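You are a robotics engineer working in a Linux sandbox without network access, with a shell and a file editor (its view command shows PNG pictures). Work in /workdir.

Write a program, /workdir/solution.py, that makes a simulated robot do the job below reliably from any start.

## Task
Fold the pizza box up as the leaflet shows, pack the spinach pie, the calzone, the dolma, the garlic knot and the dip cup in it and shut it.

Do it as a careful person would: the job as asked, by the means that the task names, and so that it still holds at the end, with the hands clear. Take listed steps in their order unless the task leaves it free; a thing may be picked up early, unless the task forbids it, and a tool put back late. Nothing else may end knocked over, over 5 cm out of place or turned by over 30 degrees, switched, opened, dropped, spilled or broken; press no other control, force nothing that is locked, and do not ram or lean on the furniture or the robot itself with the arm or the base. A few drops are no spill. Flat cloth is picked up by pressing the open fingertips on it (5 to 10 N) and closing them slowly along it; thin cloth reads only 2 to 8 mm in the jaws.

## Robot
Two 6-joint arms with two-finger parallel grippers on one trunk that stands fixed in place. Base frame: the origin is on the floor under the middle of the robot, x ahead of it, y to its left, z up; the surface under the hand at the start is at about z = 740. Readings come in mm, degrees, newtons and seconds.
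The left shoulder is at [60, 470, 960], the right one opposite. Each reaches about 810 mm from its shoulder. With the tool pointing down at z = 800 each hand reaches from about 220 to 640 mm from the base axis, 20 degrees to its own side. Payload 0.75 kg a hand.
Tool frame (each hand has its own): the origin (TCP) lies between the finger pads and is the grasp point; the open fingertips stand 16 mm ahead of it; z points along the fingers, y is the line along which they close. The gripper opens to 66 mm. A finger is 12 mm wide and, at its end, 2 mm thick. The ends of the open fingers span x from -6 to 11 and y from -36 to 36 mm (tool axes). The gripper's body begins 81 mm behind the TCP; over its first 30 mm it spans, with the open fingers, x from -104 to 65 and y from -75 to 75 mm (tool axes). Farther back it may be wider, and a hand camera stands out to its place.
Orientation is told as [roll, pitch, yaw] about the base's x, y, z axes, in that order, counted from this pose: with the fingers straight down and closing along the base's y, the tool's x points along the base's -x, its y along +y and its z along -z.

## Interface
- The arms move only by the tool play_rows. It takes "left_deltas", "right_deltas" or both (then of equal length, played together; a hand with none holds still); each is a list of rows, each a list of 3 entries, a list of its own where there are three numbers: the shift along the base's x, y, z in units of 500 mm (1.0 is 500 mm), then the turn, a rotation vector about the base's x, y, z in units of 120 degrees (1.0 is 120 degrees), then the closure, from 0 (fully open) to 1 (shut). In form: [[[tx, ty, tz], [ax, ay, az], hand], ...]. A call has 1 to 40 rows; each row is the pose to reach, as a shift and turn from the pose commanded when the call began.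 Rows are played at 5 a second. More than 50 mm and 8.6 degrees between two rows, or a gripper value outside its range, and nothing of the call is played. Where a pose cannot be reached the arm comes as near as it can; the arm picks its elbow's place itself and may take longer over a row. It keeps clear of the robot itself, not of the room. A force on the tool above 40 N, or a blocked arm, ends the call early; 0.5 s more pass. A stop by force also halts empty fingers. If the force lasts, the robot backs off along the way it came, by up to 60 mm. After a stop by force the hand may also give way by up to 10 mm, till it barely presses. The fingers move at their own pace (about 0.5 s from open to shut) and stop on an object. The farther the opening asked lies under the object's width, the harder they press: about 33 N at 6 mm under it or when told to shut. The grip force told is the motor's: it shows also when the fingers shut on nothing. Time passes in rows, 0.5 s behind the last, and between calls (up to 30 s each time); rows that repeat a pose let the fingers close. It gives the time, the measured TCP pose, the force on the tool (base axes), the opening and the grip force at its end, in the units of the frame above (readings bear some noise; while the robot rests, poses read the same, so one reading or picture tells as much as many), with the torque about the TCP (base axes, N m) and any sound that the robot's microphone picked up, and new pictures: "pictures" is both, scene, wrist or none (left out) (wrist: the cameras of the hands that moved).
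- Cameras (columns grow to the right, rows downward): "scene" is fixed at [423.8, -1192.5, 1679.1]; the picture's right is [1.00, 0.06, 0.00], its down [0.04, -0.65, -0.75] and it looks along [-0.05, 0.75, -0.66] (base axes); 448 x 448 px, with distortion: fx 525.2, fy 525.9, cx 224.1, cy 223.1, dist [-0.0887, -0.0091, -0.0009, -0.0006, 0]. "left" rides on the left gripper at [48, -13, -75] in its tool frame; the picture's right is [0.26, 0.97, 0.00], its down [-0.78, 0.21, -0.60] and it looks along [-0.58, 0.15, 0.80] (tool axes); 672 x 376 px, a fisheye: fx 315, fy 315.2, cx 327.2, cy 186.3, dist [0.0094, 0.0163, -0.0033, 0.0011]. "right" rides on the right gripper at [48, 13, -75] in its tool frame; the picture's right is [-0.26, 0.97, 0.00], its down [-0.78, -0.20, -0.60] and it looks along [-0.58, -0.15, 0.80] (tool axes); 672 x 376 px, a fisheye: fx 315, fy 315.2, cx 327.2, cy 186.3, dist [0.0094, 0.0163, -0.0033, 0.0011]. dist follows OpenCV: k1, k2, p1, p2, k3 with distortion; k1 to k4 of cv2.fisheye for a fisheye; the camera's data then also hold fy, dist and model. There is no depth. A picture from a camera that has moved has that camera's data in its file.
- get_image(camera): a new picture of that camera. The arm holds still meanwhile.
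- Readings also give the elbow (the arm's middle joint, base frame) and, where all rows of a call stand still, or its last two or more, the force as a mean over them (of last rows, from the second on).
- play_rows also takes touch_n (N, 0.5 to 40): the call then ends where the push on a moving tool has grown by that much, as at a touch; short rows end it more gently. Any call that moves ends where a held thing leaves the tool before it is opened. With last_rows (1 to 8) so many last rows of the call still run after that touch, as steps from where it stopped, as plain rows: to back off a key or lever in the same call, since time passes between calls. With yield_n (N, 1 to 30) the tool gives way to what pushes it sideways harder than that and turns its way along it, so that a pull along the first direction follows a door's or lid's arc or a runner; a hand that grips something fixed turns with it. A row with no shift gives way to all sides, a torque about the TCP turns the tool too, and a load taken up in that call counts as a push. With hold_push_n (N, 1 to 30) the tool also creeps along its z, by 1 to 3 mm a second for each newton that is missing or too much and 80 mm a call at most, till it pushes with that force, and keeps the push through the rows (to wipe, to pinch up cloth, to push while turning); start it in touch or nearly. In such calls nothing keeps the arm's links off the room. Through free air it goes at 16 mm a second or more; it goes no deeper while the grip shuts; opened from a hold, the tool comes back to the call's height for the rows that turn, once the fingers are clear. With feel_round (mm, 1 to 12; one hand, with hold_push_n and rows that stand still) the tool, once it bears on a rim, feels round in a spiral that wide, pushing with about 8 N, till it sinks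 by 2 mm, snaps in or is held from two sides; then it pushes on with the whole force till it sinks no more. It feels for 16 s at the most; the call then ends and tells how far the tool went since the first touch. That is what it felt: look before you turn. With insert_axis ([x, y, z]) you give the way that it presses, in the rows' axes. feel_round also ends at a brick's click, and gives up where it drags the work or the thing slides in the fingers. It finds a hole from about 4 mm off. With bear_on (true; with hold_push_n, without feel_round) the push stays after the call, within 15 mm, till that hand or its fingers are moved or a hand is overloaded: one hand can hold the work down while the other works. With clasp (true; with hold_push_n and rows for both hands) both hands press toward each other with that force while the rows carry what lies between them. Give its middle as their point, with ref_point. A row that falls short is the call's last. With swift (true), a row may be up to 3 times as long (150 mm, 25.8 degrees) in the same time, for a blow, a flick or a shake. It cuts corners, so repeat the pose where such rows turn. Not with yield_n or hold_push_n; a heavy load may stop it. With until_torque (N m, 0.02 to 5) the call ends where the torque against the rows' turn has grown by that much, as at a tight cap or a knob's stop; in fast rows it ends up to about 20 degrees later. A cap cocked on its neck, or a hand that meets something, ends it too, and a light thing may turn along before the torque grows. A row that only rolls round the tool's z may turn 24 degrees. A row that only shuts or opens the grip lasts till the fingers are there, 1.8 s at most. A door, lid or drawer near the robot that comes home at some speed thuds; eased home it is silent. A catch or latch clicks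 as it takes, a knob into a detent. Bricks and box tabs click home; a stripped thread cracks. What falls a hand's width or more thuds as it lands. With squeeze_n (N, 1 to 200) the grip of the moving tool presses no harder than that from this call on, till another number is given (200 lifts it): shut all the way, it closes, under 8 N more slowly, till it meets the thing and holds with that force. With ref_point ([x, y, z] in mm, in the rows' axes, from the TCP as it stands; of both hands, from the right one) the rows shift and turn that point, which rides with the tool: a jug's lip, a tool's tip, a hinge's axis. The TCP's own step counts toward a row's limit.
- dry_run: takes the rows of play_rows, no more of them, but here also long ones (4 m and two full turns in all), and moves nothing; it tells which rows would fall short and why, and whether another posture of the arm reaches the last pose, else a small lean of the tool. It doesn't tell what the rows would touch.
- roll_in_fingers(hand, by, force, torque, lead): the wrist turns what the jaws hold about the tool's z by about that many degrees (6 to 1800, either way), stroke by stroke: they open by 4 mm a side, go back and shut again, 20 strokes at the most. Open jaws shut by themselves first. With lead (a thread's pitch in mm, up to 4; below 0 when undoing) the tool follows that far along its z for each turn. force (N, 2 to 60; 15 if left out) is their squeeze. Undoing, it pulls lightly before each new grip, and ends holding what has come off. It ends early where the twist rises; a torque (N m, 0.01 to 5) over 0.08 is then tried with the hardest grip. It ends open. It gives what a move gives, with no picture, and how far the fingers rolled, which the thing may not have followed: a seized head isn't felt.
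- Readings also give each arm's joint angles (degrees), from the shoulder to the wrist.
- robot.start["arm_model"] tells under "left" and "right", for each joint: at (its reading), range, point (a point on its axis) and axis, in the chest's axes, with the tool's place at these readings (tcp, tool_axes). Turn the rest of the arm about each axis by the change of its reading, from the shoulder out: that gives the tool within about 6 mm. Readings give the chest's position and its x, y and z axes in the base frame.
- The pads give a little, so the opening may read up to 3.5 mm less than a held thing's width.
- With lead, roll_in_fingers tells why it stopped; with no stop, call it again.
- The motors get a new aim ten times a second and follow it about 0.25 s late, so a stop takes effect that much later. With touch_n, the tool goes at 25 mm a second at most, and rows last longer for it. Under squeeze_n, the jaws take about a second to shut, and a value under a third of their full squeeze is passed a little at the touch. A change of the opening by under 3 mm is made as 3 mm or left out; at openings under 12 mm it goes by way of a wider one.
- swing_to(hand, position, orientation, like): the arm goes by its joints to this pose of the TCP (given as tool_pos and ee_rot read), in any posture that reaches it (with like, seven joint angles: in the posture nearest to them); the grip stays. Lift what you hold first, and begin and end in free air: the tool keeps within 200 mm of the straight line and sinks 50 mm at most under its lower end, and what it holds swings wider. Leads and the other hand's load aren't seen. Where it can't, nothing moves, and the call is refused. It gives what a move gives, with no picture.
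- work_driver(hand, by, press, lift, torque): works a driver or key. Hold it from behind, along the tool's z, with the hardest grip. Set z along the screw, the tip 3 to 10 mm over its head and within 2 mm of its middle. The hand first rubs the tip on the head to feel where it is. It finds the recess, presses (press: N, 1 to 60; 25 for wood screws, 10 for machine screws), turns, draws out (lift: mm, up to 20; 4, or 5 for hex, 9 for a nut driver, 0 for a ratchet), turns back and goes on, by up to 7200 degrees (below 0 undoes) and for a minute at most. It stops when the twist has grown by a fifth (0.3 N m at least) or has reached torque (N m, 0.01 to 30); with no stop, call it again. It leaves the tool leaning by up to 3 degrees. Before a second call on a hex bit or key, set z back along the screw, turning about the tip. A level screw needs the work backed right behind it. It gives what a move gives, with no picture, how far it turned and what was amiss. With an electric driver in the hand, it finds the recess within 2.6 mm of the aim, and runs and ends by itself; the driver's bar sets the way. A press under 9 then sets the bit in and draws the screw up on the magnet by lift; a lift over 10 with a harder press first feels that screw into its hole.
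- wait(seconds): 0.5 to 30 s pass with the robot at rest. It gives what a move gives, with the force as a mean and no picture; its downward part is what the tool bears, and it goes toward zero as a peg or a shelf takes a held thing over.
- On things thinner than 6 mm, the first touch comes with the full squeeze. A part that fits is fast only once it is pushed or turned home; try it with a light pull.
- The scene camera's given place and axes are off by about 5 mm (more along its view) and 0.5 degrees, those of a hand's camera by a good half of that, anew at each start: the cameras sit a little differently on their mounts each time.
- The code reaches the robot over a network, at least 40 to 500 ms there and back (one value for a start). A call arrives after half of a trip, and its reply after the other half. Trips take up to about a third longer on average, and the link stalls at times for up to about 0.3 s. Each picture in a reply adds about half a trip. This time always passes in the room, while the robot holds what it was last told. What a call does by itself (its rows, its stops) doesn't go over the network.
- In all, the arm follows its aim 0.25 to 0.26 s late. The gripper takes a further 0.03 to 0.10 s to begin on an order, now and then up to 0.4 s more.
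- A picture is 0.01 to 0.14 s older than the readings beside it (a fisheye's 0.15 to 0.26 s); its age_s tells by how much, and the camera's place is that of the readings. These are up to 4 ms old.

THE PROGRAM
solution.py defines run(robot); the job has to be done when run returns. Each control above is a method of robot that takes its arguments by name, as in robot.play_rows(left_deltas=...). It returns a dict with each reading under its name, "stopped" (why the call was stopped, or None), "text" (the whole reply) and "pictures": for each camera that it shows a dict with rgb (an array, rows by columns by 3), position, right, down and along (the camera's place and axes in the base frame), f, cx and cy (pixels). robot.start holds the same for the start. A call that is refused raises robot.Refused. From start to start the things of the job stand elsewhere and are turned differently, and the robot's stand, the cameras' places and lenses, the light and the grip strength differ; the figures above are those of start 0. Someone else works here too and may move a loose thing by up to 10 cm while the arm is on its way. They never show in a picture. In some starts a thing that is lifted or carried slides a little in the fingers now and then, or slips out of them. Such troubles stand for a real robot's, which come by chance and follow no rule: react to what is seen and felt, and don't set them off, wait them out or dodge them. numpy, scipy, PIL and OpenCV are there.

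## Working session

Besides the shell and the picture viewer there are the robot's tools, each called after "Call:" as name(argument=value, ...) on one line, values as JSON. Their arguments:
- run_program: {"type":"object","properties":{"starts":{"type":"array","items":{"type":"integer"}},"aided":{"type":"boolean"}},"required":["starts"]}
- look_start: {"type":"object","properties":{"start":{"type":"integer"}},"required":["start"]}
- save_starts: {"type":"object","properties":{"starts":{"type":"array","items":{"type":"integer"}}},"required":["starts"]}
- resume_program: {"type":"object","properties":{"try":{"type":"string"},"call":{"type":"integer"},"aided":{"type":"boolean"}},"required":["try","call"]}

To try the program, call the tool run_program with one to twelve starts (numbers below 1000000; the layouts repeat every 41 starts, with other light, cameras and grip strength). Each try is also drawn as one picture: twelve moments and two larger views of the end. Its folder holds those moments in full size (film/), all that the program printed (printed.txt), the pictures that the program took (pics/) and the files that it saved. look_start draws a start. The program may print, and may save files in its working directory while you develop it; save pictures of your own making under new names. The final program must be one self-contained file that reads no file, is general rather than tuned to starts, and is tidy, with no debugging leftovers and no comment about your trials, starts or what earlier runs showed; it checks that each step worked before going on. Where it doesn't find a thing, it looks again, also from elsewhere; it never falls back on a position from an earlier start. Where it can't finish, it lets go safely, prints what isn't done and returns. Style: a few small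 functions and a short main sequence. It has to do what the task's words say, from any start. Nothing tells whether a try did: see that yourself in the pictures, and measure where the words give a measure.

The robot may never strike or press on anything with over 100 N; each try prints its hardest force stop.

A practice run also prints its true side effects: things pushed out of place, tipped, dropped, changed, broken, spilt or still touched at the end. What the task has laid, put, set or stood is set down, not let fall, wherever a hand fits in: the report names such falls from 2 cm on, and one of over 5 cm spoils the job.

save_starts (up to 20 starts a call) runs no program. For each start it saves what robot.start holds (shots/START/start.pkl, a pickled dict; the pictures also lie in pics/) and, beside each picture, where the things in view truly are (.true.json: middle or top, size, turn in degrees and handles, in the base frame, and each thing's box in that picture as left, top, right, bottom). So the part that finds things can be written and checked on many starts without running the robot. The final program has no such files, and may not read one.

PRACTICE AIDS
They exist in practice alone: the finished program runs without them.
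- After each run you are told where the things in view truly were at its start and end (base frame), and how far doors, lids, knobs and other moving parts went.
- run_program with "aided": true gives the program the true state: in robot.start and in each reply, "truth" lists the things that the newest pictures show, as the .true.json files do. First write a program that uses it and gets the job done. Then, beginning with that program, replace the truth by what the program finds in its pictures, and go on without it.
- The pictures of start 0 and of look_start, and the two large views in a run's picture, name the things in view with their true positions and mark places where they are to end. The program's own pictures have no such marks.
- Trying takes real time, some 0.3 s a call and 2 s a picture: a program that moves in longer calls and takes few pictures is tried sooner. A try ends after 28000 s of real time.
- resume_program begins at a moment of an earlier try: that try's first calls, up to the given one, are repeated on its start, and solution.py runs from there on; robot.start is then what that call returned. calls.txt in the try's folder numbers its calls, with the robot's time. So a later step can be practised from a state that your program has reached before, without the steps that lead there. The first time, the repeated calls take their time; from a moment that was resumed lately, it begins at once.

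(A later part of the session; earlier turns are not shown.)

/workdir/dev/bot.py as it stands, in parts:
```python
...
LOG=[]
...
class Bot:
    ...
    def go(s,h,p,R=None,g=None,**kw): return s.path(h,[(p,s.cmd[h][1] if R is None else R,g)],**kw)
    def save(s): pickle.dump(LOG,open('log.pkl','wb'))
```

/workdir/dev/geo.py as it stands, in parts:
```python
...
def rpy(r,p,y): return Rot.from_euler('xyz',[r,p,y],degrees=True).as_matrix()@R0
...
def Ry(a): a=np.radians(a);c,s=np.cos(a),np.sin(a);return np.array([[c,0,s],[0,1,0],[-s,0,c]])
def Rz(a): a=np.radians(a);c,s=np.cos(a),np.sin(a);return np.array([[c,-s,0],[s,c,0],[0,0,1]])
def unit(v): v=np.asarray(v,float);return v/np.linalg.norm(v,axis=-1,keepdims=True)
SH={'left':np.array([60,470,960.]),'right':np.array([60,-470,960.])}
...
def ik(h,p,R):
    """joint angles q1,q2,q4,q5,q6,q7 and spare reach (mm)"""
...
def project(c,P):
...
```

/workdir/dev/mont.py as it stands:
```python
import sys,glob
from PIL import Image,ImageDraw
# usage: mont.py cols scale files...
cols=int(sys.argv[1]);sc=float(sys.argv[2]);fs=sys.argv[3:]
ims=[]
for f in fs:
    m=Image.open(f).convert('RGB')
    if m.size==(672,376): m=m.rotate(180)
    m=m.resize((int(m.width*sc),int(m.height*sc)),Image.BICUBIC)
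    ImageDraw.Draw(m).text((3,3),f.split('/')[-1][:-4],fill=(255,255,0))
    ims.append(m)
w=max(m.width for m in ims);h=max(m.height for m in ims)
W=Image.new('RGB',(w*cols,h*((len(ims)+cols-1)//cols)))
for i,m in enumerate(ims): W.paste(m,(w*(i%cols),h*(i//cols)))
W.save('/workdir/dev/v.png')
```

Call:
run_program(starts=[0], aided=true)

```text
start 0: the program ran to its end; ended at 111 s after 39 calls; force stops 0; side effects: none; picture: runs/006_start0/film.png
truly, at the start (base frame, mm): pizza box middle [398.0, -18.0, 741.0], turned 173.0 degrees; spinach pie middle [447.0, 289.0, 751.0], turned -113.0 degrees; pizza box inside top [398.0, -20.0, 743.0], turned 173.0 degrees; calzone middle [420.0, 380.0, 751.0], turned -29.0 degrees; dolma middle [316.0, -420.0, 750.0], turned 179.0 degrees; garlic knot middle [314.0, -585.0, 751.0], turned -111.0 degrees; dip cup middle [571.0, 173.0, 752.0], turned -172.0 degrees; pizza box right front ear middle [299.0, 118.0, 741.0], turned to -0.0 degrees (shut 90.0, open 0.0); pizza box front wall middle [414.0, 102.0, 741.0], turned to -0.0 degrees (shut 90.0, open 0.0); pizza box wall top middle [417.0, 130.0, 741.0], turned to -0.0 degrees (shut 90.0, open 0.0); pizza box inner wall middle [421.0, 157.0, 741.0], turned to 0.0 degrees (shut 90.0, open 0.0); pizza box right side middle [283.0, -3.0, 741.0], turned to 0.0 degrees (shut 90.0, open 0.0); pizza box left front ear middle [529.0, 88.0, 741.0], turned to -0.0 degrees (shut 90.0, open 0.0); pizza box left side middle [513.0, -33.0, 741.0], turned to 0.0 degrees (shut 90.0, open 0.0); pizza box right back ear middle [267.0, -123.0, 741.0], turned to 0.0 degrees (shut 90.0, open 0.0); pizza box back wall middle [382.0, -138.0, 741.0], turned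 to -0.0 degrees (shut 90.0, open 0.0)
truly, at the end (base frame, mm): pizza box middle [398.0, -18.0, 741.0], turned 173.0 degrees; spinach pie middle [447.0, 289.0, 751.0], turned -113.0 degrees; pizza box inside top [398.0, -20.0, 743.0], turned 173.0 degrees; calzone middle [420.0, 380.0, 751.0], turned -29.0 degrees; dolma middle [316.0, -420.0, 750.0], turned 179.0 degrees; garlic knot middle [314.0, -585.0, 751.0], turned -111.0 degrees; dip cup middle [571.0, 173.0, 752.0], turned -172.0 degrees; pizza box front wall middle [414.0, 102.0, 741.0], turned to -0.0 degrees (shut 90.0, open 0.0); pizza box right front ear middle [299.0, 118.0, 741.0], turned to -0.0 degrees (shut 90.0, open 0.0); pizza box wall top middle [417.0, 130.0, 741.0], turned to -0.0 degrees (shut 90.0, open 0.0); pizza box back wall middle [382.0, -138.0, 741.0], turned to -0.0 degrees (shut 90.0, open 0.0); pizza box right side middle [283.0, -3.0, 741.0], turned to 0.0 degrees (shut 90.0, open 0.0); pizza box inner wall middle [421.0, 157.0, 741.0], turned to 0.0 degrees (shut 90.0, open 0.0); pizza box right back ear middle [267.0, -123.0, 741.0], turned to 0.0 degrees (shut 90.0, open 0.0); pizza box left back ear middle [497.0, -153.0, 741.0], turned to 0.0 degrees (shut 90.0, open 0.0); pizza box lid middle [367.0, -253.0, 741.0], turned to 0.0 degrees (shut 90.0, open 0.0)
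truly, parts that move: pizza box right front ear turns from 90 (shut) to 0 (open) degrees: -0 at the start, -0 to -0 on the way, -0 at the end; pizza box front wall turns from 90 (shut) to 0 (open) degrees: -0 at the start, -0 to -0 on the way, -0 at the end; pizza box wall top turns from 90 (shut) to 0 (open) degrees: -0 at the start, -0 to -0 on the way, -0 at the end; pizza box inner wall turns from 90 (shut) to 0 (open) degrees: 0 at the start, 0 to 0 on the way, 0 at the end; pizza box right side turns from 90 (shut) to 0 (open) degrees: 0 at the start, 0 to 0 on the way, 0 at the end; pizza box left front ear turns from 90 (shut) to 0 (open) degrees: -0 at the start, -0 to -0 on the way, -0 at the end; pizza box left side turns from 90 (shut) to 0 (open) degrees: 0 at the start, 0 to 0 on the way, 0 at the end; pizza box right back ear turns from 90 (shut) to 0 (open) degrees: 0 at the start, 0 to 0 on the way, 0 at the end
```

```bash
cd /workdir; ls runs/006_start0; python3 dev/mont.py 2 1 $(ls runs/006_start0/pics/*right.png | tail -6)
```

```text
calls.txt
film
film.png
log.pkl
pics
printed.txt
solution.py
```

View /workdir/dev/v.png

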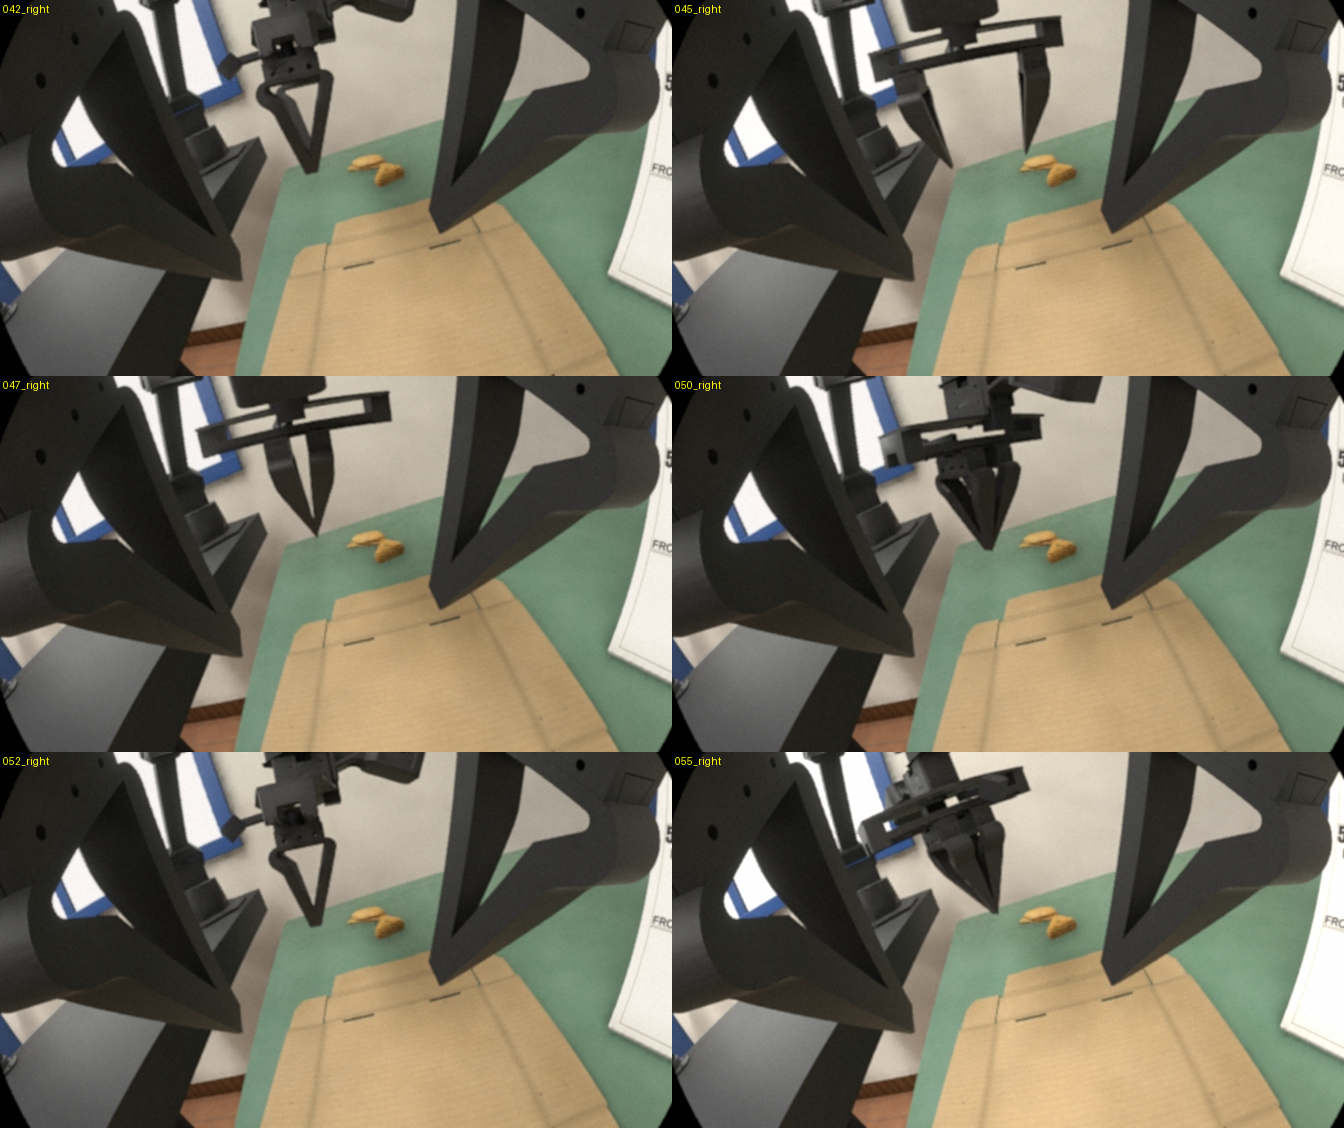

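```bash
cd /workdir/dev; cat > t1.py <<'E'
from geo import *
L=pickle.load(open('../runs/006_start0/log.pkl','rb'))
W=[r for r in L if 'right' in r['pictures']][-6:]
ims=[]
for r,ax in [(W[0],0),(W[1],1),(W[2],1)]:
    c=r['pictures']['right'];p=np.array(r['left_tool_pos']);R=rpy(*r['left_ee_rot'])
    S=4;a=np.arange(-60,60,1/S) if ax else np.arange(-60,60,1/S);z=np.arange(-120,30,1/S)
    G=p+a[None,:,None]*R[:,ax]+z[:,None,None]*R[:,2]+(0 if ax else 30)*R[:,1]*-1
    uv=project(c,G).astype(np.float32);im=cv2.remap(c['rgb'],uv[...,0],uv[...,1],cv2.INTER_CUBIC)
    im=(255*(im/255.)**.6).astype(np.uint8)
    for v in range(-60,60,10): cv2.line(im,((v+60)*S,0),((v+60)*S,999),(255,0,0) if v==0 else (0,160,255),1)
    for v in range(-120,30,10): cv2.line(im,(0,(v+120)*S),(999,(v+120)*S),(255,0,0) if v==0 else (0,160,255),1)
    ims.append(im)
cv2.imwrite('v.png',np.hstack(ims)[...,::-1])
# blank
ims=[]
y=np.radians(172.7);Rb=Rz(172.7);cb=np.array([398,-18,742.6])
for h in('left','right'):
  for r in [r for r in L if h in r['pictures']][:12]:
    c=r['pictures'][h];xs=np.arange(-160,160,2.);ys=np.arange(390,-220,-2.)
    G=np.stack(np.broadcast_arrays(xs[None,:],ys[:,None],0.),-1)@Rb.T+cb
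    uv=project(c,G).astype(np.float32);ims.append(cv2.remap(c['rgb'],uv[...,0],uv[...,1],cv2.INTER_LINEAR))
    cv2.rectangle(ims[-1],(int((160-91.5)/2),int((390-96.6)/2)),(int((160+91.5)/2),int((390+96.6)/2)),(255,0,0),1)
cv2.imwrite('v2.png',np.vstack([np.hstack(ims[i*8:i*8+8]) for i in range(3)])[...,::-1])
E
python3 t1.py
```

```text
(no output)
```

View /workdir/dev/v.png

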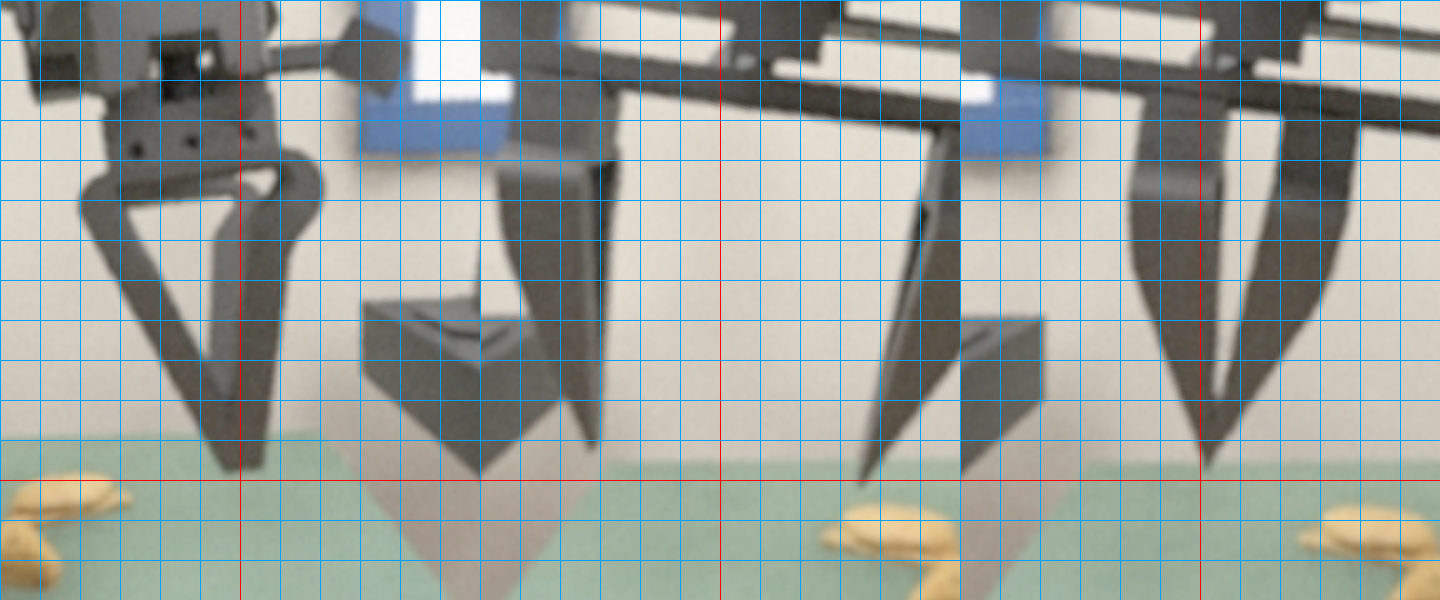

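View /workdir/dev/v2.png

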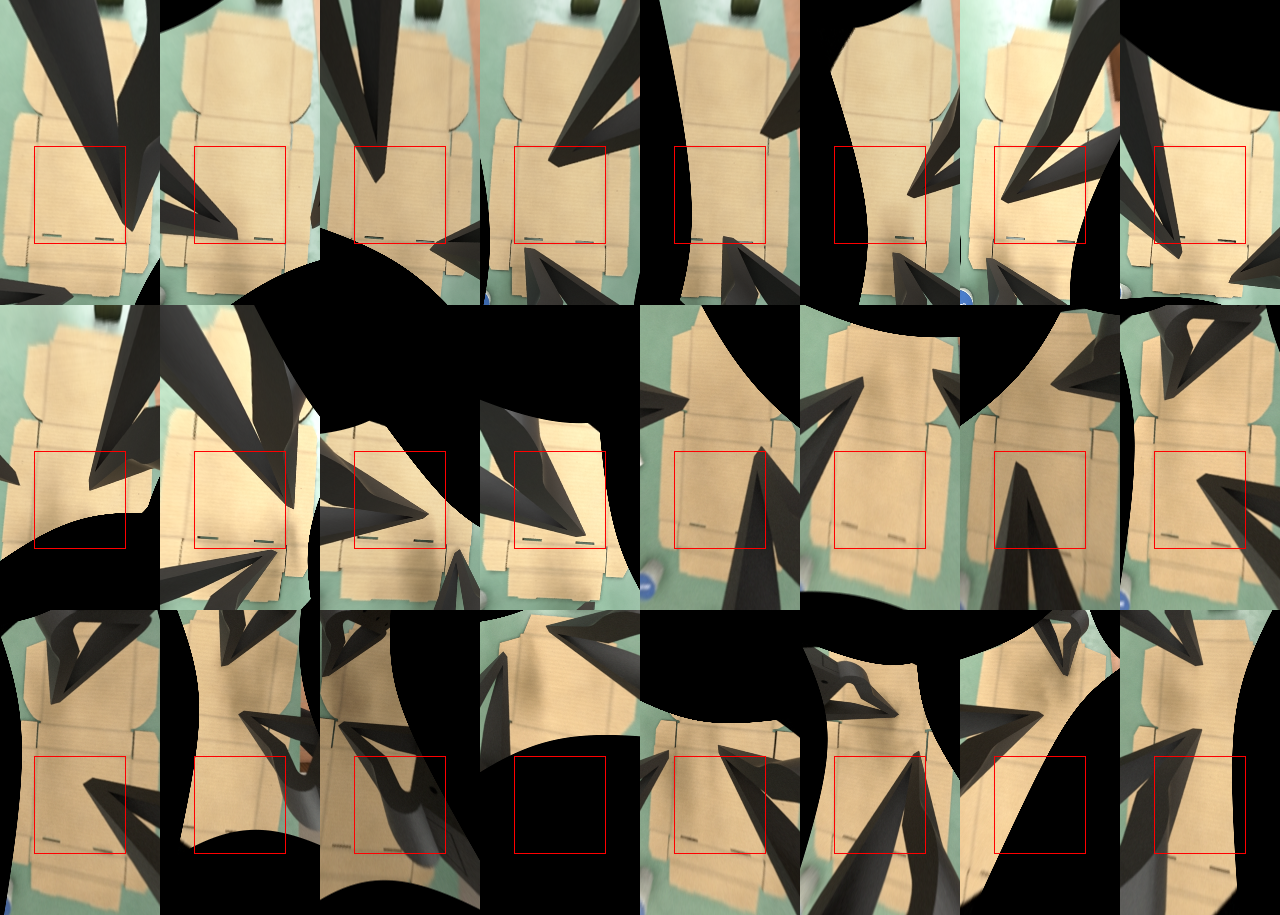

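```bash
cd /workdir/dev; cat > fit0.py <<'E'
from geo import *
from scipy.ndimage import map_coordinates
HALF=np.array([(0,-198),(30,-198),(32,-201),(64,-201),(66,-198),(87,-198),(88,-152),(130,-151.5),(139,-140),(140.7,-93),(140.7,93),(139,138),(130,148.5),(92,148.5),(110,160),(122,178),(126,195),(126,305),(87,324),(85,328.5),(75,368.5),(0,368.5)],float)
def samples(H,step=5):
    P=np.vstack([H,(H*[-1,1])[::-1]]);out=[];nn=[]
    for a,b in zip(P[:-1],P[1:]):
        l=np.linalg.norm(b-a)
        if l<3: continue
        n=max(1,int(l/step));d=(b-a)/l
        for t in (np.arange(n)+.5)/n: out.append(a+(b-a)*t);nn.append([d[1],-d[0]])
    return np.array(out),np.array(nn)
def feat(rgb):
    f=cv2.GaussianBlur(rgb.astype(np.float32),(0,0),.7)
    return (f[...,0]-f[...,1])/(f[...,0]+f[...,1]+1),f.mean(2)
def moved(c,x,piv):
    Q=Rot.from_rotvec(x[3:],degrees=True).as_matrix();d=dict(c)
    d['position']=piv+Q@(np.asarray(c['position'])-piv)+x[:3]
    for k in('right','down','along'): d[k]=Q@np.asarray(c[k])
    return d
def fit(c,piv,Rb,cb,H,x=None,ranges=(40,30,20,12,8,5,4,3,3),z=-.3):
    F,V=feat(c['rgb']);S,N=samples(H);x=np.zeros(6) if x is None else x.copy()
    P=np.c_[S,np.full(len(S),z)]@Rb.T+cb;N3=np.c_[N,np.zeros(len(S))]@Rb.T;T3=np.cross([0,0,1.],N3)
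    for rg in ranges:
        d=moved(c,x,piv);uv=project(d,P);t=unit(project(d,P+T3)-uv);n=np.c_[t[:,1],-t[:,0]];n*=np.sign(((project(d,P+N3)-uv)*n).sum(1))[:,None]
        o=np.arange(-rg-4,rg+4.1,.5);q=uv[:,None]+o[None,:,None]*n[:,None]
        f=map_coordinates(F,[q[...,1],q[...,0]],order=1,cval=0);v=map_coordinates(V,[q[...,1],q[...,0]],order=1,cval=0)
        ok=(f[:,:-16]>.02)&(f[:,16:]<-.03)&(v[:,:-16]>90)&(v[:,16:]>60)
        g=(f[:,6:-10]-f[:,10:-6])*ok
        k=g.argmax(1);good=g.max(1)>.03
        i=np.arange(len(k));kk=np.clip(k,1,g.shape[1]-2);a,b,e=g[i,kk-1],g[i,kk],g[i,kk+1]
        off=o[8:-8][k]+np.clip(.25*(e-a)/np.maximum(2*b-a-e,1e-6),-.25,.25)
        tgt=uv+off[:,None]*n
        for it in range(3):
            res=lambda x:((project(moved(c,x,piv),P[good])-tgt[good])*n[good]).sum(1)
            r=res(x);J=np.array([(res(x+np.eye(6)[j]*.01)-r)/.01 for j in range(6)]).T
            w=1/(1+(r/(rg/3))**2);pr=np.diag(1/np.array([10,10,10,4,4,4.])**2)*(rg/3)**2*2
            A=J.T@(J*w[:,None])+pr
            x=x-np.linalg.solve(A,J.T@(w*r)+pr@x)
    r=res(x)
    return x,good,r,np.sqrt(np.diag(np.linalg.inv(A)))
if __name__=='__main__':
    L=pickle.load(open('../runs/006_start0/log.pkl','rb'))
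    Rb=Rz(172.6);cb=np.array([398,-18,741.3]);acc=[];wt=[];out=[]
    xs=np.arange(-160,160,.5);ys=np.arange(390,-220,-.5)
    G=np.stack(np.broadcast_arrays(xs[None,:],ys[:,None],1.),-1)@Rb.T+cb
    num=0;den=0
    for h in('left','right'):
      for r in [r for r in L if h in r['pictures']][:12]:
        c=r['pictures'][h];piv=np.array(r[h+'_tool_pos'])
        x,good,res,sd=fit(c,piv,Rb,cb,HALF)
        print(h[0],piv,np.array(r[h+'_joint angles']).round(0),x.round(1),good.sum(),np.median(abs(res)).round(2),sd.round(1))
        d=moved(c,x,piv);uv=project(d,G).astype(np.float32);im=cv2.remap(c['rgb'],uv[...,0],uv[...,1],cv2.INTER_CUBIC).astype(np.float32)
        m=cv2.erode((im.mean(2)>95).astype(np.uint8),np.ones((9,9)));m=cv2.erode(cv2.dilate((im.mean(2)>95).astype(np.uint8),np.ones((11,11))),np.ones((31,31)))
        w=m*(200/np.linalg.norm(G-d['position'],axis=-1))**6*(sd[:3].max()<1.5)
        num=num+im*w[...,None];den=den+w
    im=(num/(den[...,None]+1e-9)).clip(0,255).astype(np.uint8)
    pickle.dump(im,open('blank.pkl','wb'))
    P=np.vstack([HALF,(HALF*[-1,1])[::-1]])
    im=im.copy();cv2.polylines(im,[np.c_[(P[:,0]+160)*2,(390-P[:,1])*2].round().astype(np.int32)],True,(255,0,0),1)
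    cv2.imwrite('v.png',im[...,::-1])
E
python3 fit0.py
```

```text
l [328.2 151.3 896.2] [50. 18.  0. 98.  1. 65. -1.] [ 0.5  0.1 -5.7 -1.   2.1  3.1] 202 0.32 [0.5 0.3 0.8 0.1 0.2 0.1]
l [329.3 104.3 863.3] [ 53.  27.   0.  90.   1.  64. -37.] [-1.  -1.1 -5.9 -0.9  2.   3.4] 246 0.55 [0.4 0.3 0.4 0.1 0.1 0.1]
l [397.2 101.5 853.6] [  45.   26.    0.   95.    8.   42. -100.] [-0.8  0.6 -5.7 -1.7  1.6  3.2] 170 0.23 [0.6 0.3 0.3 0.1 0.2 0.1]
l [446.7  63.1 879.4] [  46.   28.    0.   92.    4.   28. -157.] [ 2.9  3.8 -7.6 -1.8  2.5  3.2] 217 0.38 [0.5 0.3 0.3 0.1 0.1 0. ]
l [407.6  63.  881.2] [  43.   28.    0.   91.   29.   41. -176.] [ 0.7  2.3 -4.7 -1.7  2.1  3.2] 143 0.33 [0.9 0.6 0.7 0.1 0.2 0.1]
l [362.2  61.9 820. ] [  57.   30.    0.   97.  -15.   34. -132.] [ -2.5   8.4 -11.1  -1.7   1.9   4.1] 113 0.45 [0.7 0.7 0.7 0.1 0.3 0.1]
l [487.6  65.5 816.2] [  45.   40.    0.   83.   -8.   28. -150.] [  3.4   6.4 -10.3  -2.2   2.    2.7] 150 0.46 [0.3 0.3 0.7 0.1 0.1 0.1]
l [408.3 149.7 808.8] [ 43.  34.   0.  90.  -2.  54. -77.] [-1.9  0.8 -6.2 -1.5  1.3  3.4] 136 0.16 [0.4 0.1 0.2 0.1 0.1 0.1]
l [409.9   2.7 814.5] [ 53.  42.   0.  77.   1.  38. -39.] [ 6.5  5.6 -5.4 -1.4  2.5  3. ] 142 0.35 [0.9 1.8 0.2 0.1 0.3 0.1]
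l [311.8  62.6 787.1] [56. 35.  0. 94.  7. 45. 20.] [ 4.   3.9 -6.5 -0.8  1.9  3.5] 163 0.23 [0.1 0.3 0.2 0.1 0.1 0.1]
l [310.3  63.9 788.1] [ 57.  32.   0. 100.   5.  36.  82.] [ 3.9  5.2 -4.7 -1.   2.5  4. ] 88 0.24 [0.2 1.2 1.  0.2 0.2 0.3]
l [337.2 122.9 845.7] [48. 27.  0. 94.  7. 60. 44.] [ 1.3  3.  -6.3 -1.1  1.9  3.3] 97 0.17 [0.5 0.4 1.1 0.1 0.3 0.1]
r [ 326.4 -202.2  904.7] [ 45.  11.   0. 107.   1.  63.  -6.] [-1.2 15.1 -2.3  0.2 -5.4  3.2] 168 0.34 [0.9 0.4 0.5 0.1 0.2 0.1]
r [ 326.9 -300.6  860.7] [ 32.   6.   0. 124.   1.  52. -59.] [ 1.6 11.4 -3.  -0.2 -4.8  4.3] 213 0.34 [0.7 0.4 0.3 0.1 0.2 0.1]
r [ 394.  -252.9  860.5] [  28.   11.    0.  119.   18.   37. -126.] [-3.4 13.4  1.7 -1.9 -5.5  3.5] 188 0.38 [0.6 0.3 0.2 0.1 0.1 0.1]
r [ 421.2 -209.1  878.3] [  32.   11.    0.  118.   20.   22. -176.] [-10.1  15.6   1.5  -0.9  -5.3   2.8] 193 0.4 [0.5 0.3 0.3 0.1 0.1 0. ]
r [ 414.  -208.1  877.2] [  32.   11.    0.  118.   21.   26. -175.] [-6.9 15.5  2.2 -1.2 -6.2  3.3] 190 0.36 [0.6 0.3 0.3 0.1 0.2 0. ]
r [ 367.3 -252.5  804.9] [ 45.  15.   0. 134. -74.  19. -79.] [-6.6 21.   4.2  5.2  2.9  4.3] 88 0.52 [1.  0.6 0.3 0.2 0.3 0.2]
r [ 482.4 -254.9  800.9] [  31.   26.    0.  120. -105.   10.  -58.] [-14.2   9.2  -2.5  -0.7   3.    1. ] 19 0.87 [1.6 1.5 6.2 1.1 1.4 0.2]
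r [ 432.5 -353.2  805. ] [ 23.  27.   0. 106. -13.  55. -85.] [  4.7  13.4 -10.9   1.   -3.6   7.7] 50 0.8 [0.8 1.  0.6 0.8 0.7 0.2]
r [ 431.1 -157.2  800.4] [ 38.  34.   0.  92.   7.  48. -54.] [-1.3 15.9 -0.  -0.4 -5.2  4.1] 146 0.33 [0.5 0.2 0.3 0.1 0.1 0.1]
r [ 334.4 -166.4  776.1] [ 38.  32.   0. 105.  26.  50.  -8.] [-4.   9.  -8.7 -0.6 -5.8  3.4] 77 0.2 [0.5 0.3 0.5 0.1 0.2 0.1]
r [ 333.4 -254.1  781.3] [ 24.  20.   0. 133.  62.  29.   1.] [-6.5 -2.9 -8.7 -3.2 -3.5  3.9] 81 0.14 [0.7 0.5 0.7 0.1 0.3 0.1]
r [ 364.5 -255.8  844.2] [ 24.  20.   0. 110.  24.  59.  15.] [ 1.1  6.4 -5.1 -2.1 -3.3  2.5] 108 0.48 [1.3 0.5 0.5 0.1 0.4 0.1]
```

View /workdir/dev/v.png

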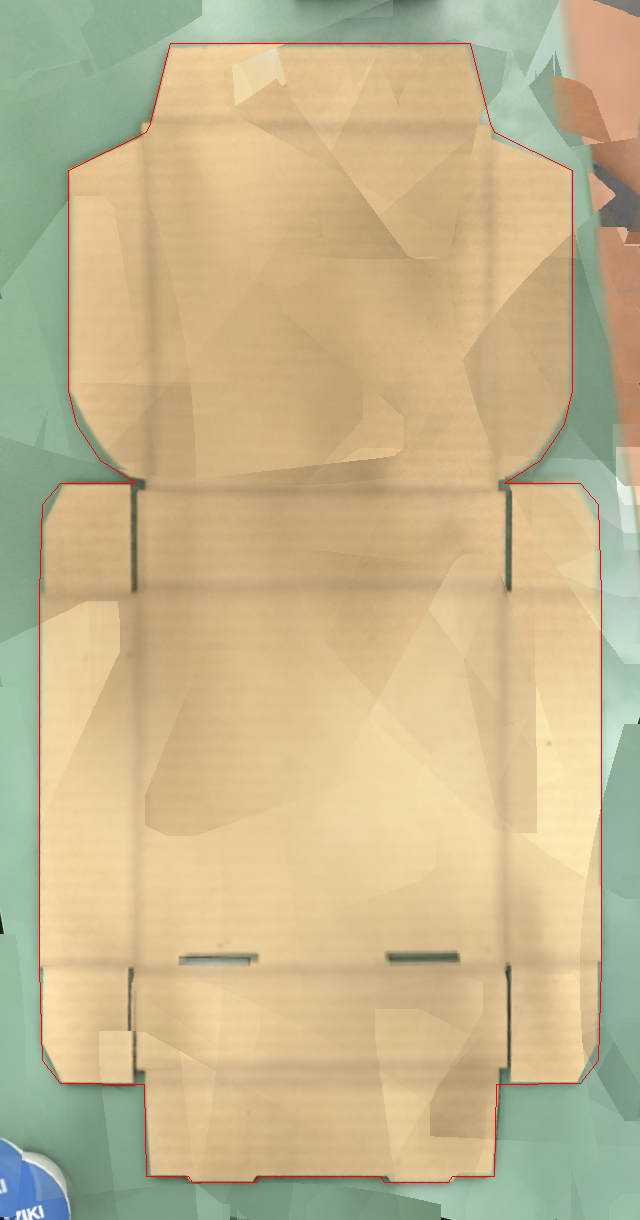

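```bash
cd /workdir/dev; cat >> geo.py <<'E'
def fk(h,q):
    """q: 6 joint angles -> tcp, R, axes(6,3), points(6,3)"""
    s=-1 if h=='left' else 1
    R=Rz(s*q[0]);p=SH[h];ax=[s*R[:,2],R[:,1]];pt=[p,p]
    R=R@Ry(q[1]);p=p+R@[59.5,0,300];ax.append(R[:,1]);pt.append(p)
    R=R@Ry(q[2]);p=p+R@[0,0,300];ax.append(s*R[:,2]);pt.append(p)
    R=R@Rz(s*q[3]);ax.append(R[:,1]);pt.append(p)
    R=R@Ry(q[4]);ax.append(s*R[:,2]);pt.append(p)
    R=R@Rz(s*q[5])
    return p+L3*R[:,2],R,np.array(ax),np.array(pt)
def jac(h,q):
    p,R,ax,pt=fk(h,q)
    return np.vstack([np.cross(ax,p-pt).T*np.pi/180,ax.T])
E
cat > t2.py <<'E'
from fit0 import *
import fit0
HALF=np.array([(0,-198),(31,-198),(34,-201),(64,-201),(67,-198),(87,-198),(87.5,-152),(129,-151.5),(139,-137),(139.5,-94),(140.7,-93),(140.7,93),(139.5,94),(139,135),(129,148.5),(92,148.5),(100,155),(112,168),(121,183),(126,198),(126,305),(87,324),(85,328.5),(75,368.5),(0,368.5)],float)
L=pickle.load(open('../runs/006_start0/log.pkl','rb'))
Rb=Rz(172.6);cb=np.array([398,-18,741.3])
for h in('left','right'):
    A=[];B=[];Wt=[];x=None
    for r in [r for r in L if h in r['pictures']][:12]:
        c=r['pictures'][h];piv=np.array(r[h+'_tool_pos']);R=rpy(*r[h+'_ee_rot'])
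        x,good,res,sd=fit(c,piv,Rb,cb,HALF,x=np.array([0,10,0,0,-5,3.5]) if h=='right' else None)
        if good.sum()<75: continue
        q=np.delete(r[h+'_joint angles'],2);J=jac(h,q);p,_,ax,pt=fk(h,q)
        ms=[(pt[1]+pt[2])/2,(pt[2]+pt[3])/2,pt[3]+100*R[:,2]];m=[.8,.7,.9]
        tau=np.array([sum(mm*np.cross((c_-pt[j])/1000,[0,0,-9.81])@ax[j] for k,(c_,mm) in enumerate(zip(ms,m)) if k>=[0,0,1,2,2,2][j]) for j in range(6)])
        M=np.zeros((6,6));M[:3,:3]=R;M[3:,3:]=R
        arm=piv-c['position'];M[:3,3:]=np.cross(R.T,arm).T*np.pi/180
        A.append(np.hstack([J,M,(J*tau)[:,1:5],np.eye(6)]));B.append(x);Wt.append(1/np.hypot(sd,[.7,.7,.7,.15,.15,.15]))
    A=np.array(A);B=np.array(B);Wt=np.array(Wt)
    for name,pri in [('joint+cam',[3]*6+[3]*3+[.3]*3+[1e-3]*4+[1e-3]*6),('+grav',[3]*6+[3]*3+[.3]*3+[1]*4+[1e-3]*6),('const+cam',[1e-3]*6+[3]*3+[.3]*3+[1e-3]*4+[10]*3+[4]*3),('all',[3]*6+[3]*3+[.3]*3+[1]*4+[10]*3+[4]*3)]:
        a=(A*Wt[...,None]).reshape(-1,A.shape[2]);b=(B*Wt).ravel()
        th=np.linalg.solve(a.T@a+np.diag(1/np.array(pri)**2),a.T@b)
        res=B-A@th
        print(h,name,th.round(1),'rms',res.std(0).round(2),'chi',np.sqrt(((res*Wt)**2).mean()).round(2))
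    print(res.round(1))
E
python3 t2.py
```

```text
left joint+cam [-1.1  0.   0.6  2.8 -0.3  0.7 -2.8  1.   3.2 -0.1  0.2 -0.  -0.  -0.   0.  -0.   0.   0.  -0.  -0.  -0.  -0. ] rms [0.39 0.7  0.52 0.09 0.16 0.2 ] chi 0.7
left +grav [-1.1  0.2  0.6  2.8 -0.3  0.7 -2.8  1.   2.9 -0.1  0.1 -0.  -0.   0.   0.1 -0.2  0.   0.  -0.  -0.  -0.  -0. ] rms [0.38 0.71 0.51 0.09 0.16 0.2 ] chi 0.7
left const+cam [-0.   0.   0.   0.   0.   0.  -3.  -1.2  3.9 -0.3  0.2 -0.3  0.   0.  -0.  -0.   1.3  3.8 -2.  -1.3  2.1  3. ] rms [1.74 1.69 0.97 0.18 0.26 0.32] chi 1.44
left all [-1.1  0.6  0.5  2.9 -0.   1.1 -2.7  1.2  2.  -0.   0.2 -0.  -0.1 -0.   0.  -0.2  1.1  0.2 -0.2 -0.1 -0.4 -0.4] rms [0.41 0.65 0.5  0.1  0.15 0.18] chi 0.67
[[ 0.  -0.1  0.6  0.1 -0.  -0. ]
 [-0.4 -0.7  0.3  0.1  0.1  0.3]
 [ 0.5  0.2 -0.1 -0.1  0.2  0.1]
 [-0.3 -0.8  0.4  0.2 -0.  -0.2]
 [-0.4  0.4 -0.9 -0.  -0.   0. ]
 [-0.2  1.1 -0.9 -0.1  0.2  0.3]
 [ 0.3 -0.4  0.3  0.1 -0.2 -0.3]
 [-0.4  0.3 -0.1 -0.1 -0.3 -0. ]
 [ 1.   1.5 -0.3 -0.   0.1 -0.2]
 [ 0.   0.2  0.1 -0.1  0.1 -0. ]
 [ 0.  -0.4  0.7 -0.1  0.2  0.2]
 [ 0.1  0.4 -0.4 -0.  -0.  -0. ]]
right joint+cam [ 2.9 -1.5  1.7 -3.5 -4.4  0.7 -2.8 -0.9  4.7 -0.1  0.2  0.   0.   0.   0.   0.  -0.  -0.  -0.   0.  -0.  -0. ] rms [1.84 1.53 2.15 0.3  0.57 0.46] chi 1.96
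right +grav [ 2.9 -2.4  1.7 -3.4 -4.4  0.7 -2.9 -1.   5.6 -0.1  0.3  0.   0.1  0.   0.8  0.7 -0.   0.  -0.   0.  -0.  -0. ] rms [1.7  1.54 1.93 0.25 0.61 0.43] chi 1.88
right const+cam [  0.   -0.   -0.   -0.   -0.   -0.    0.4  -5.6  -9.6   0.5  -0.5  -0.6  -0.   -0.    0.   -0.   -4.9  13.7 -12.2  -1.   -4.7   3. ] rms [2.46 3.82 2.4  1.46 1.89 0.96] chi 4.24
right all [ 2.4  0.5  0.4 -3.6 -4.1  0.1 -2.7 -1.   4.4  0.1  0.3  0.  -0.   0.1  1.1  1.  -5.3  1.4  6.5  0.6 -0.7 -0.3] rms [1.84 1.27 1.73 0.28 0.61 0.39] chi 1.72
[[-1.9  1.5  0.2 -0.1 -0.1 -0.3]
 [-0.3 -0.7 -1.3  0.3  0.3  0.2]
 [-0.6  0.7  2.2 -0.4 -0.3  0.2]
 [-1.7  0.3 -2.1  0.3  0.3 -0.2]
 [ 1.3  1.2 -1.2  0.1 -0.6  0.3]
 [ 4.8 -1.8  2.8  0.6  1.5 -0.8]
 [ 1.4 -1.2  0.4 -0.1  0.   0.3]
 [-0.6  1.  -1.8  0.2 -0.4 -0.1]
 [ 0.5 -2.4 -1.1  0.1  0.2  0.2]
 [ 0.3  0.4  2.2 -0.3  1.1 -0.7]]
```

```bash
cd /workdir; cat dev/geo.py dev/bot.py > solution.py; cat >> solution.py <<'E'
def run(robot):
    b=Bot(robot);b.quiet=True
    b.go('right',[330,-450,1000],rpy(0,0,0))
    h='left';R=rpy(0,0,-50);P=np.array([400,60,800.])
    b.go(h,P,R,g=1,hold=2)
    for ax in range(3):
        for d in [2,4,6,8,10,14,18,14,10,8,6,4,2,0,-4,-8,0]:
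            b.go(h,P+np.eye(3)[ax]*d,R)
    for k in range(3):
        b.last=robot.wait(seconds=1);LOG.append(dict(b.last,cmd=dict(b.cmd)))
    rng=np.random.default_rng(0)
    for k in range(30):
        p=np.array([rng.uniform(270,480),rng.uniform(-20,250),rng.uniform(800,880)])
        R=Rot.from_rotvec(rng.normal(0,15,3)*[1,1,0]+[-15,-15,0],degrees=True).as_matrix()@rpy(0,0,rng.uniform(-140,40))
        if ik(h,p,R)[1]>10 and ik(h,p,R)[0][4]>20: b.go(h,p,R)
    b.quiet=False
    R=rpy(0,0,-50);P=np.array([350,60,790.])
    b.go(h,P,R)
    b.go(h,P-[0,0,50],R,step=5,touch_n=2);print(b.last['text'][:600])
    for k in range(2): b.go(h,b.cmd[h][0],hold=2)
    for k in range(6): b.go(h,b.cmd[h][0]-[0,0,3],hold=2)
    for k in range(6): b.go(h,b.cmd[h][0]+[0,0,4],hold=2)
    b.save()
E
```

```text
(no output)
```

Call:
run_program(starts=[0], aided=true)

```text
start 0: the program ran to its end; ended at 173 s after 99 calls; force stops 0; side effects: none; picture: runs/007_start0/film.png
truly, at the start (base frame, mm): pizza box middle [398.0, -18.0, 741.0], turned 173.0 degrees; spinach pie middle [447.0, 289.0, 751.0], turned -113.0 degrees; pizza box inside top [398.0, -20.0, 743.0], turned 173.0 degrees; calzone middle [420.0, 380.0, 751.0], turned -29.0 degrees; dolma middle [316.0, -420.0, 750.0], turned 179.0 degrees; garlic knot middle [314.0, -585.0, 751.0], turned -111.0 degrees; dip cup middle [571.0, 173.0, 752.0], turned -172.0 degrees; pizza box right front ear middle [299.0, 118.0, 741.0], turned to -0.0 degrees (shut 90.0, open 0.0); pizza box front wall middle [414.0, 102.0, 741.0], turned to -0.0 degrees (shut 90.0, open 0.0); pizza box wall top middle [417.0, 130.0, 741.0], turned to -0.0 degrees (shut 90.0, open 0.0); pizza box inner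 wall middle [421.0, 157.0, 741.0], turned to 0.0 degrees (shut 90.0, open 0.0); pizza box right side middle [283.0, -3.0, 741.0], turned to 0.0 degrees (shut 90.0, open 0.0); pizza box left front ear middle [529.0, 88.0, 741.0], turned to -0.0 degrees (shut 90.0, open 0.0); pizza box left side middle [513.0, -33.0, 741.0], turned to 0.0 degrees (shut 90.0, open 0.0); pizza box right back ear middle [267.0, -123.0, 741.0], turned to 0.0 degrees (shut 90.0, open 0.0); pizza box back wall middle [382.0, -138.0, 741.0], turned to -0.0 degrees (shut 90.0, open 0.0)
truly, at the end (base frame, mm): pizza box middle [398.0, -18.0, 741.0], turned 173.0 degrees; spinach pie middle [447.0, 289.0, 751.0], turned -113.0 degrees; pizza box inside top [398.0, -20.0, 743.0], turned 173.0 degrees; calzone middle [420.0, 380.0, 751.0], turned -29.0 degrees; dolma middle [316.0, -420.0, 750.0], turned 179.0 degrees; garlic knot middle [314.0, -585.0, 751.0], turned -111.0 degrees; dip cup middle [571.0, 173.0, 752.0], turned -172.0 degrees; pizza box right front ear middle [299.0, 118.0, 742.0], turned to 0.0 degrees (shut 90.0, open 0.0); pizza box front wall middle [414.0, 102.0, 742.0], turned to 0.0 degrees (shut 90.0, open 0.0); pizza box wall top middle [417.0, 130.0, 742.0], turned to -0.0 degrees (shut 90.0, open 0.0); pizza box right side middle [283.0, -3.0, 742.0], turned to 0.0 degrees (shut 90.0, open 0.0); pizza box inner wall middle [421.0, 157.0, 742.0], turned to -0.0 degrees (shut 90.0, open 0.0); pizza box left front ear middle [529.0, 88.0, 742.0], turned to 0.0 degrees (shut 90.0, open 0.0); pizza box left side middle [514.0, -33.0, 742.0], turned to 0.0 degrees (shut 90.0, open 0.0); pizza box right back ear middle [268.0, -123.0, 742.0], turned to 0.0 degrees (shut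 90.0, open 0.0); pizza box back wall middle [383.0, -139.0, 741.0], turned to -0.0 degrees (shut 90.0, open 0.0)
truly, parts that move: pizza box right front ear turns from 90 (shut) to 0 (open) degrees: -0 at the start, -0 to -0 on the way, 0 at the end; pizza box front wall turns from 90 (shut) to 0 (open) degrees: -0 at the start, -0 to -0 on the way, 0 at the end; pizza box wall top turns from 90 (shut) to 0 (open) degrees: -0 at the start, -0 to -0 on the way, -0 at the end; pizza box inner wall turns from 90 (shut) to 0 (open) degrees: 0 at the start, 0 to 0 on the way, -0 at the end; pizza box right side turns from 90 (shut) to 0 (open) degrees: 0 at the start, 0 to 0 on the way, 0 at the end; pizza box left front ear turns from 90 (shut) to 0 (open) degrees: -0 at the start, -0 to -0 on the way, 0 at the end; pizza box left side turns from 90 (shut) to 0 (open) degrees: 0 at the start, 0 to 0 on the way, 0 at the end; pizza box right back ear turns from 90 (shut) to 0 (open) degrees: 0 at the start, 0 to 0 on the way, 0 at the end
84 l cmd [350.  60. 790.] err [-3.4  2.8  0.7] [-0.6  1.   0.2] F [-4.6, 4.6, 2.0] w 0.0 
85 l cmd [350.  60. 740.] err [-2.   1.2 17.7] [-0.6  1.   0. ] F [0.2, -0.7, 1.3] w 0.0 stopped in row 10 (left hand): the force on the tool changed by as much as was asked; the commanded pose now lies on the row's line, as far along as the tool got
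time: 153.2
left_tool_pos: [348.0, 61.2, 757.7]
left_ee_rot: [-1.1, 0.2, -50.0]
left_wrist_force: [0.2, -0.7, 1.3]
left_wrist_torque: [-0.1, -0.15, 0.03]
left_width: 0.0
left_gripper_force: 25.4
left_joint angles: [54.4, 45.1, 0.0, 79.8, 1.3, 55.2, 3.7]
left_elbow: [208.0, 263.2, 1129.1]
right_tool_pos: [327.3, -451.0, 1004.6]
right_ee_rot: [0.5, 0.1, 0.1]
right_wrist_force: [-0.5, 0.7, -0.7]
right_wrist_torque: [-0.03, -0.02, 0.02]
right_width: 66.0
right_gripper_force: 0.1
right_joint angles: [3.7, -16.0, 0.0, 117.7, 0.5, 78.5, 3.5]
right_elbow: [34.0, -472.0, 1265.0]
left joints allow a tur
86 l cmd [348.   61.2 757.7] err [-0.1  0.1  0.1] [0. 0. 0.] F [2.7, -3.3, -0.7] w 0.0 
87 l cmd [348.   61.2 757.7] err [-0.1  0.2  0.1] [0. 0. 0.] F [1.9, -3.4, 0.0] w 0.0 
88 l cmd [348.   61.2 754.7] err [-0.1  0.2  3. ] [0. 0. 0.] F [-2.5, 2.4, 2.7] w 0.0 
89 l cmd [348.   61.2 751.7] err [-0.1  0.2  6. ] [0. 0. 0.] F [-3.3, 3.6, 4.2] w 0.0 
90 l cmd [348.   61.2 748.7] err [0.1 0.  8.9] [-0.1 -0.1  0. ] F [-3.4, 5.0, 11.5] w 0.0 
91 l cmd [348.   61.2 745.7] err [ 0.2 -0.2 11.9] [-0.  -0.1 -0. ] F [-4.8, 6.8, 13.5] w 0.0 
92 l cmd [348.   61.2 742.7] err [ 0.4 -0.4 14.9] [-0.1 -0.2 -0. ] F [-5.8, 8.4, 18.2] w 0.0 
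93 l cmd [348.   61.2 739.7] err [ 1.  -1.3 18. ] [-0.3 -0.3  0. ] F [-7.2, 10.3, 22.0] w 0.0 
94 l cmd [348.   61.2 743.7] err [ 1.1 -1.4 14. ] [-0.3 -0.3  0. ] F [-5.0, 6.3, 17.8] w 0.0 
95 l cmd [348.   61.2 747.7] err [ 1.  -1.4 10. ] [-0.3 -0.3  0. ] F [-3.4, 3.3, 13.0] w 0.0 
96 l cmd [348.   61.2 751.7] err [ 1.  -1.4  6.1] [-0.2 -0.3  0. ] F [-2.9, 3.4, 5.9] w 0.0 
97 l cmd [348.   61.2 755.7] err [ 0.2 -0.4  2.2] [ 0.1 -0.1 -0. ] F [-0.9, 1.4, 1.6] w 0.0 
98 l cmd [348.   61.2 759.7] err [-0.5  0.9 -1.7] [ 0.4  0.2 -0. ] F [-0.9, 0.6, -0.2] w 0.0 
99 l cmd [348.   61.2 763.7] err [-1.6  2.7 -5.5] [ 1.   0.6 -0. ] F [0.4, -0.5, -1.4] w 0.0
```

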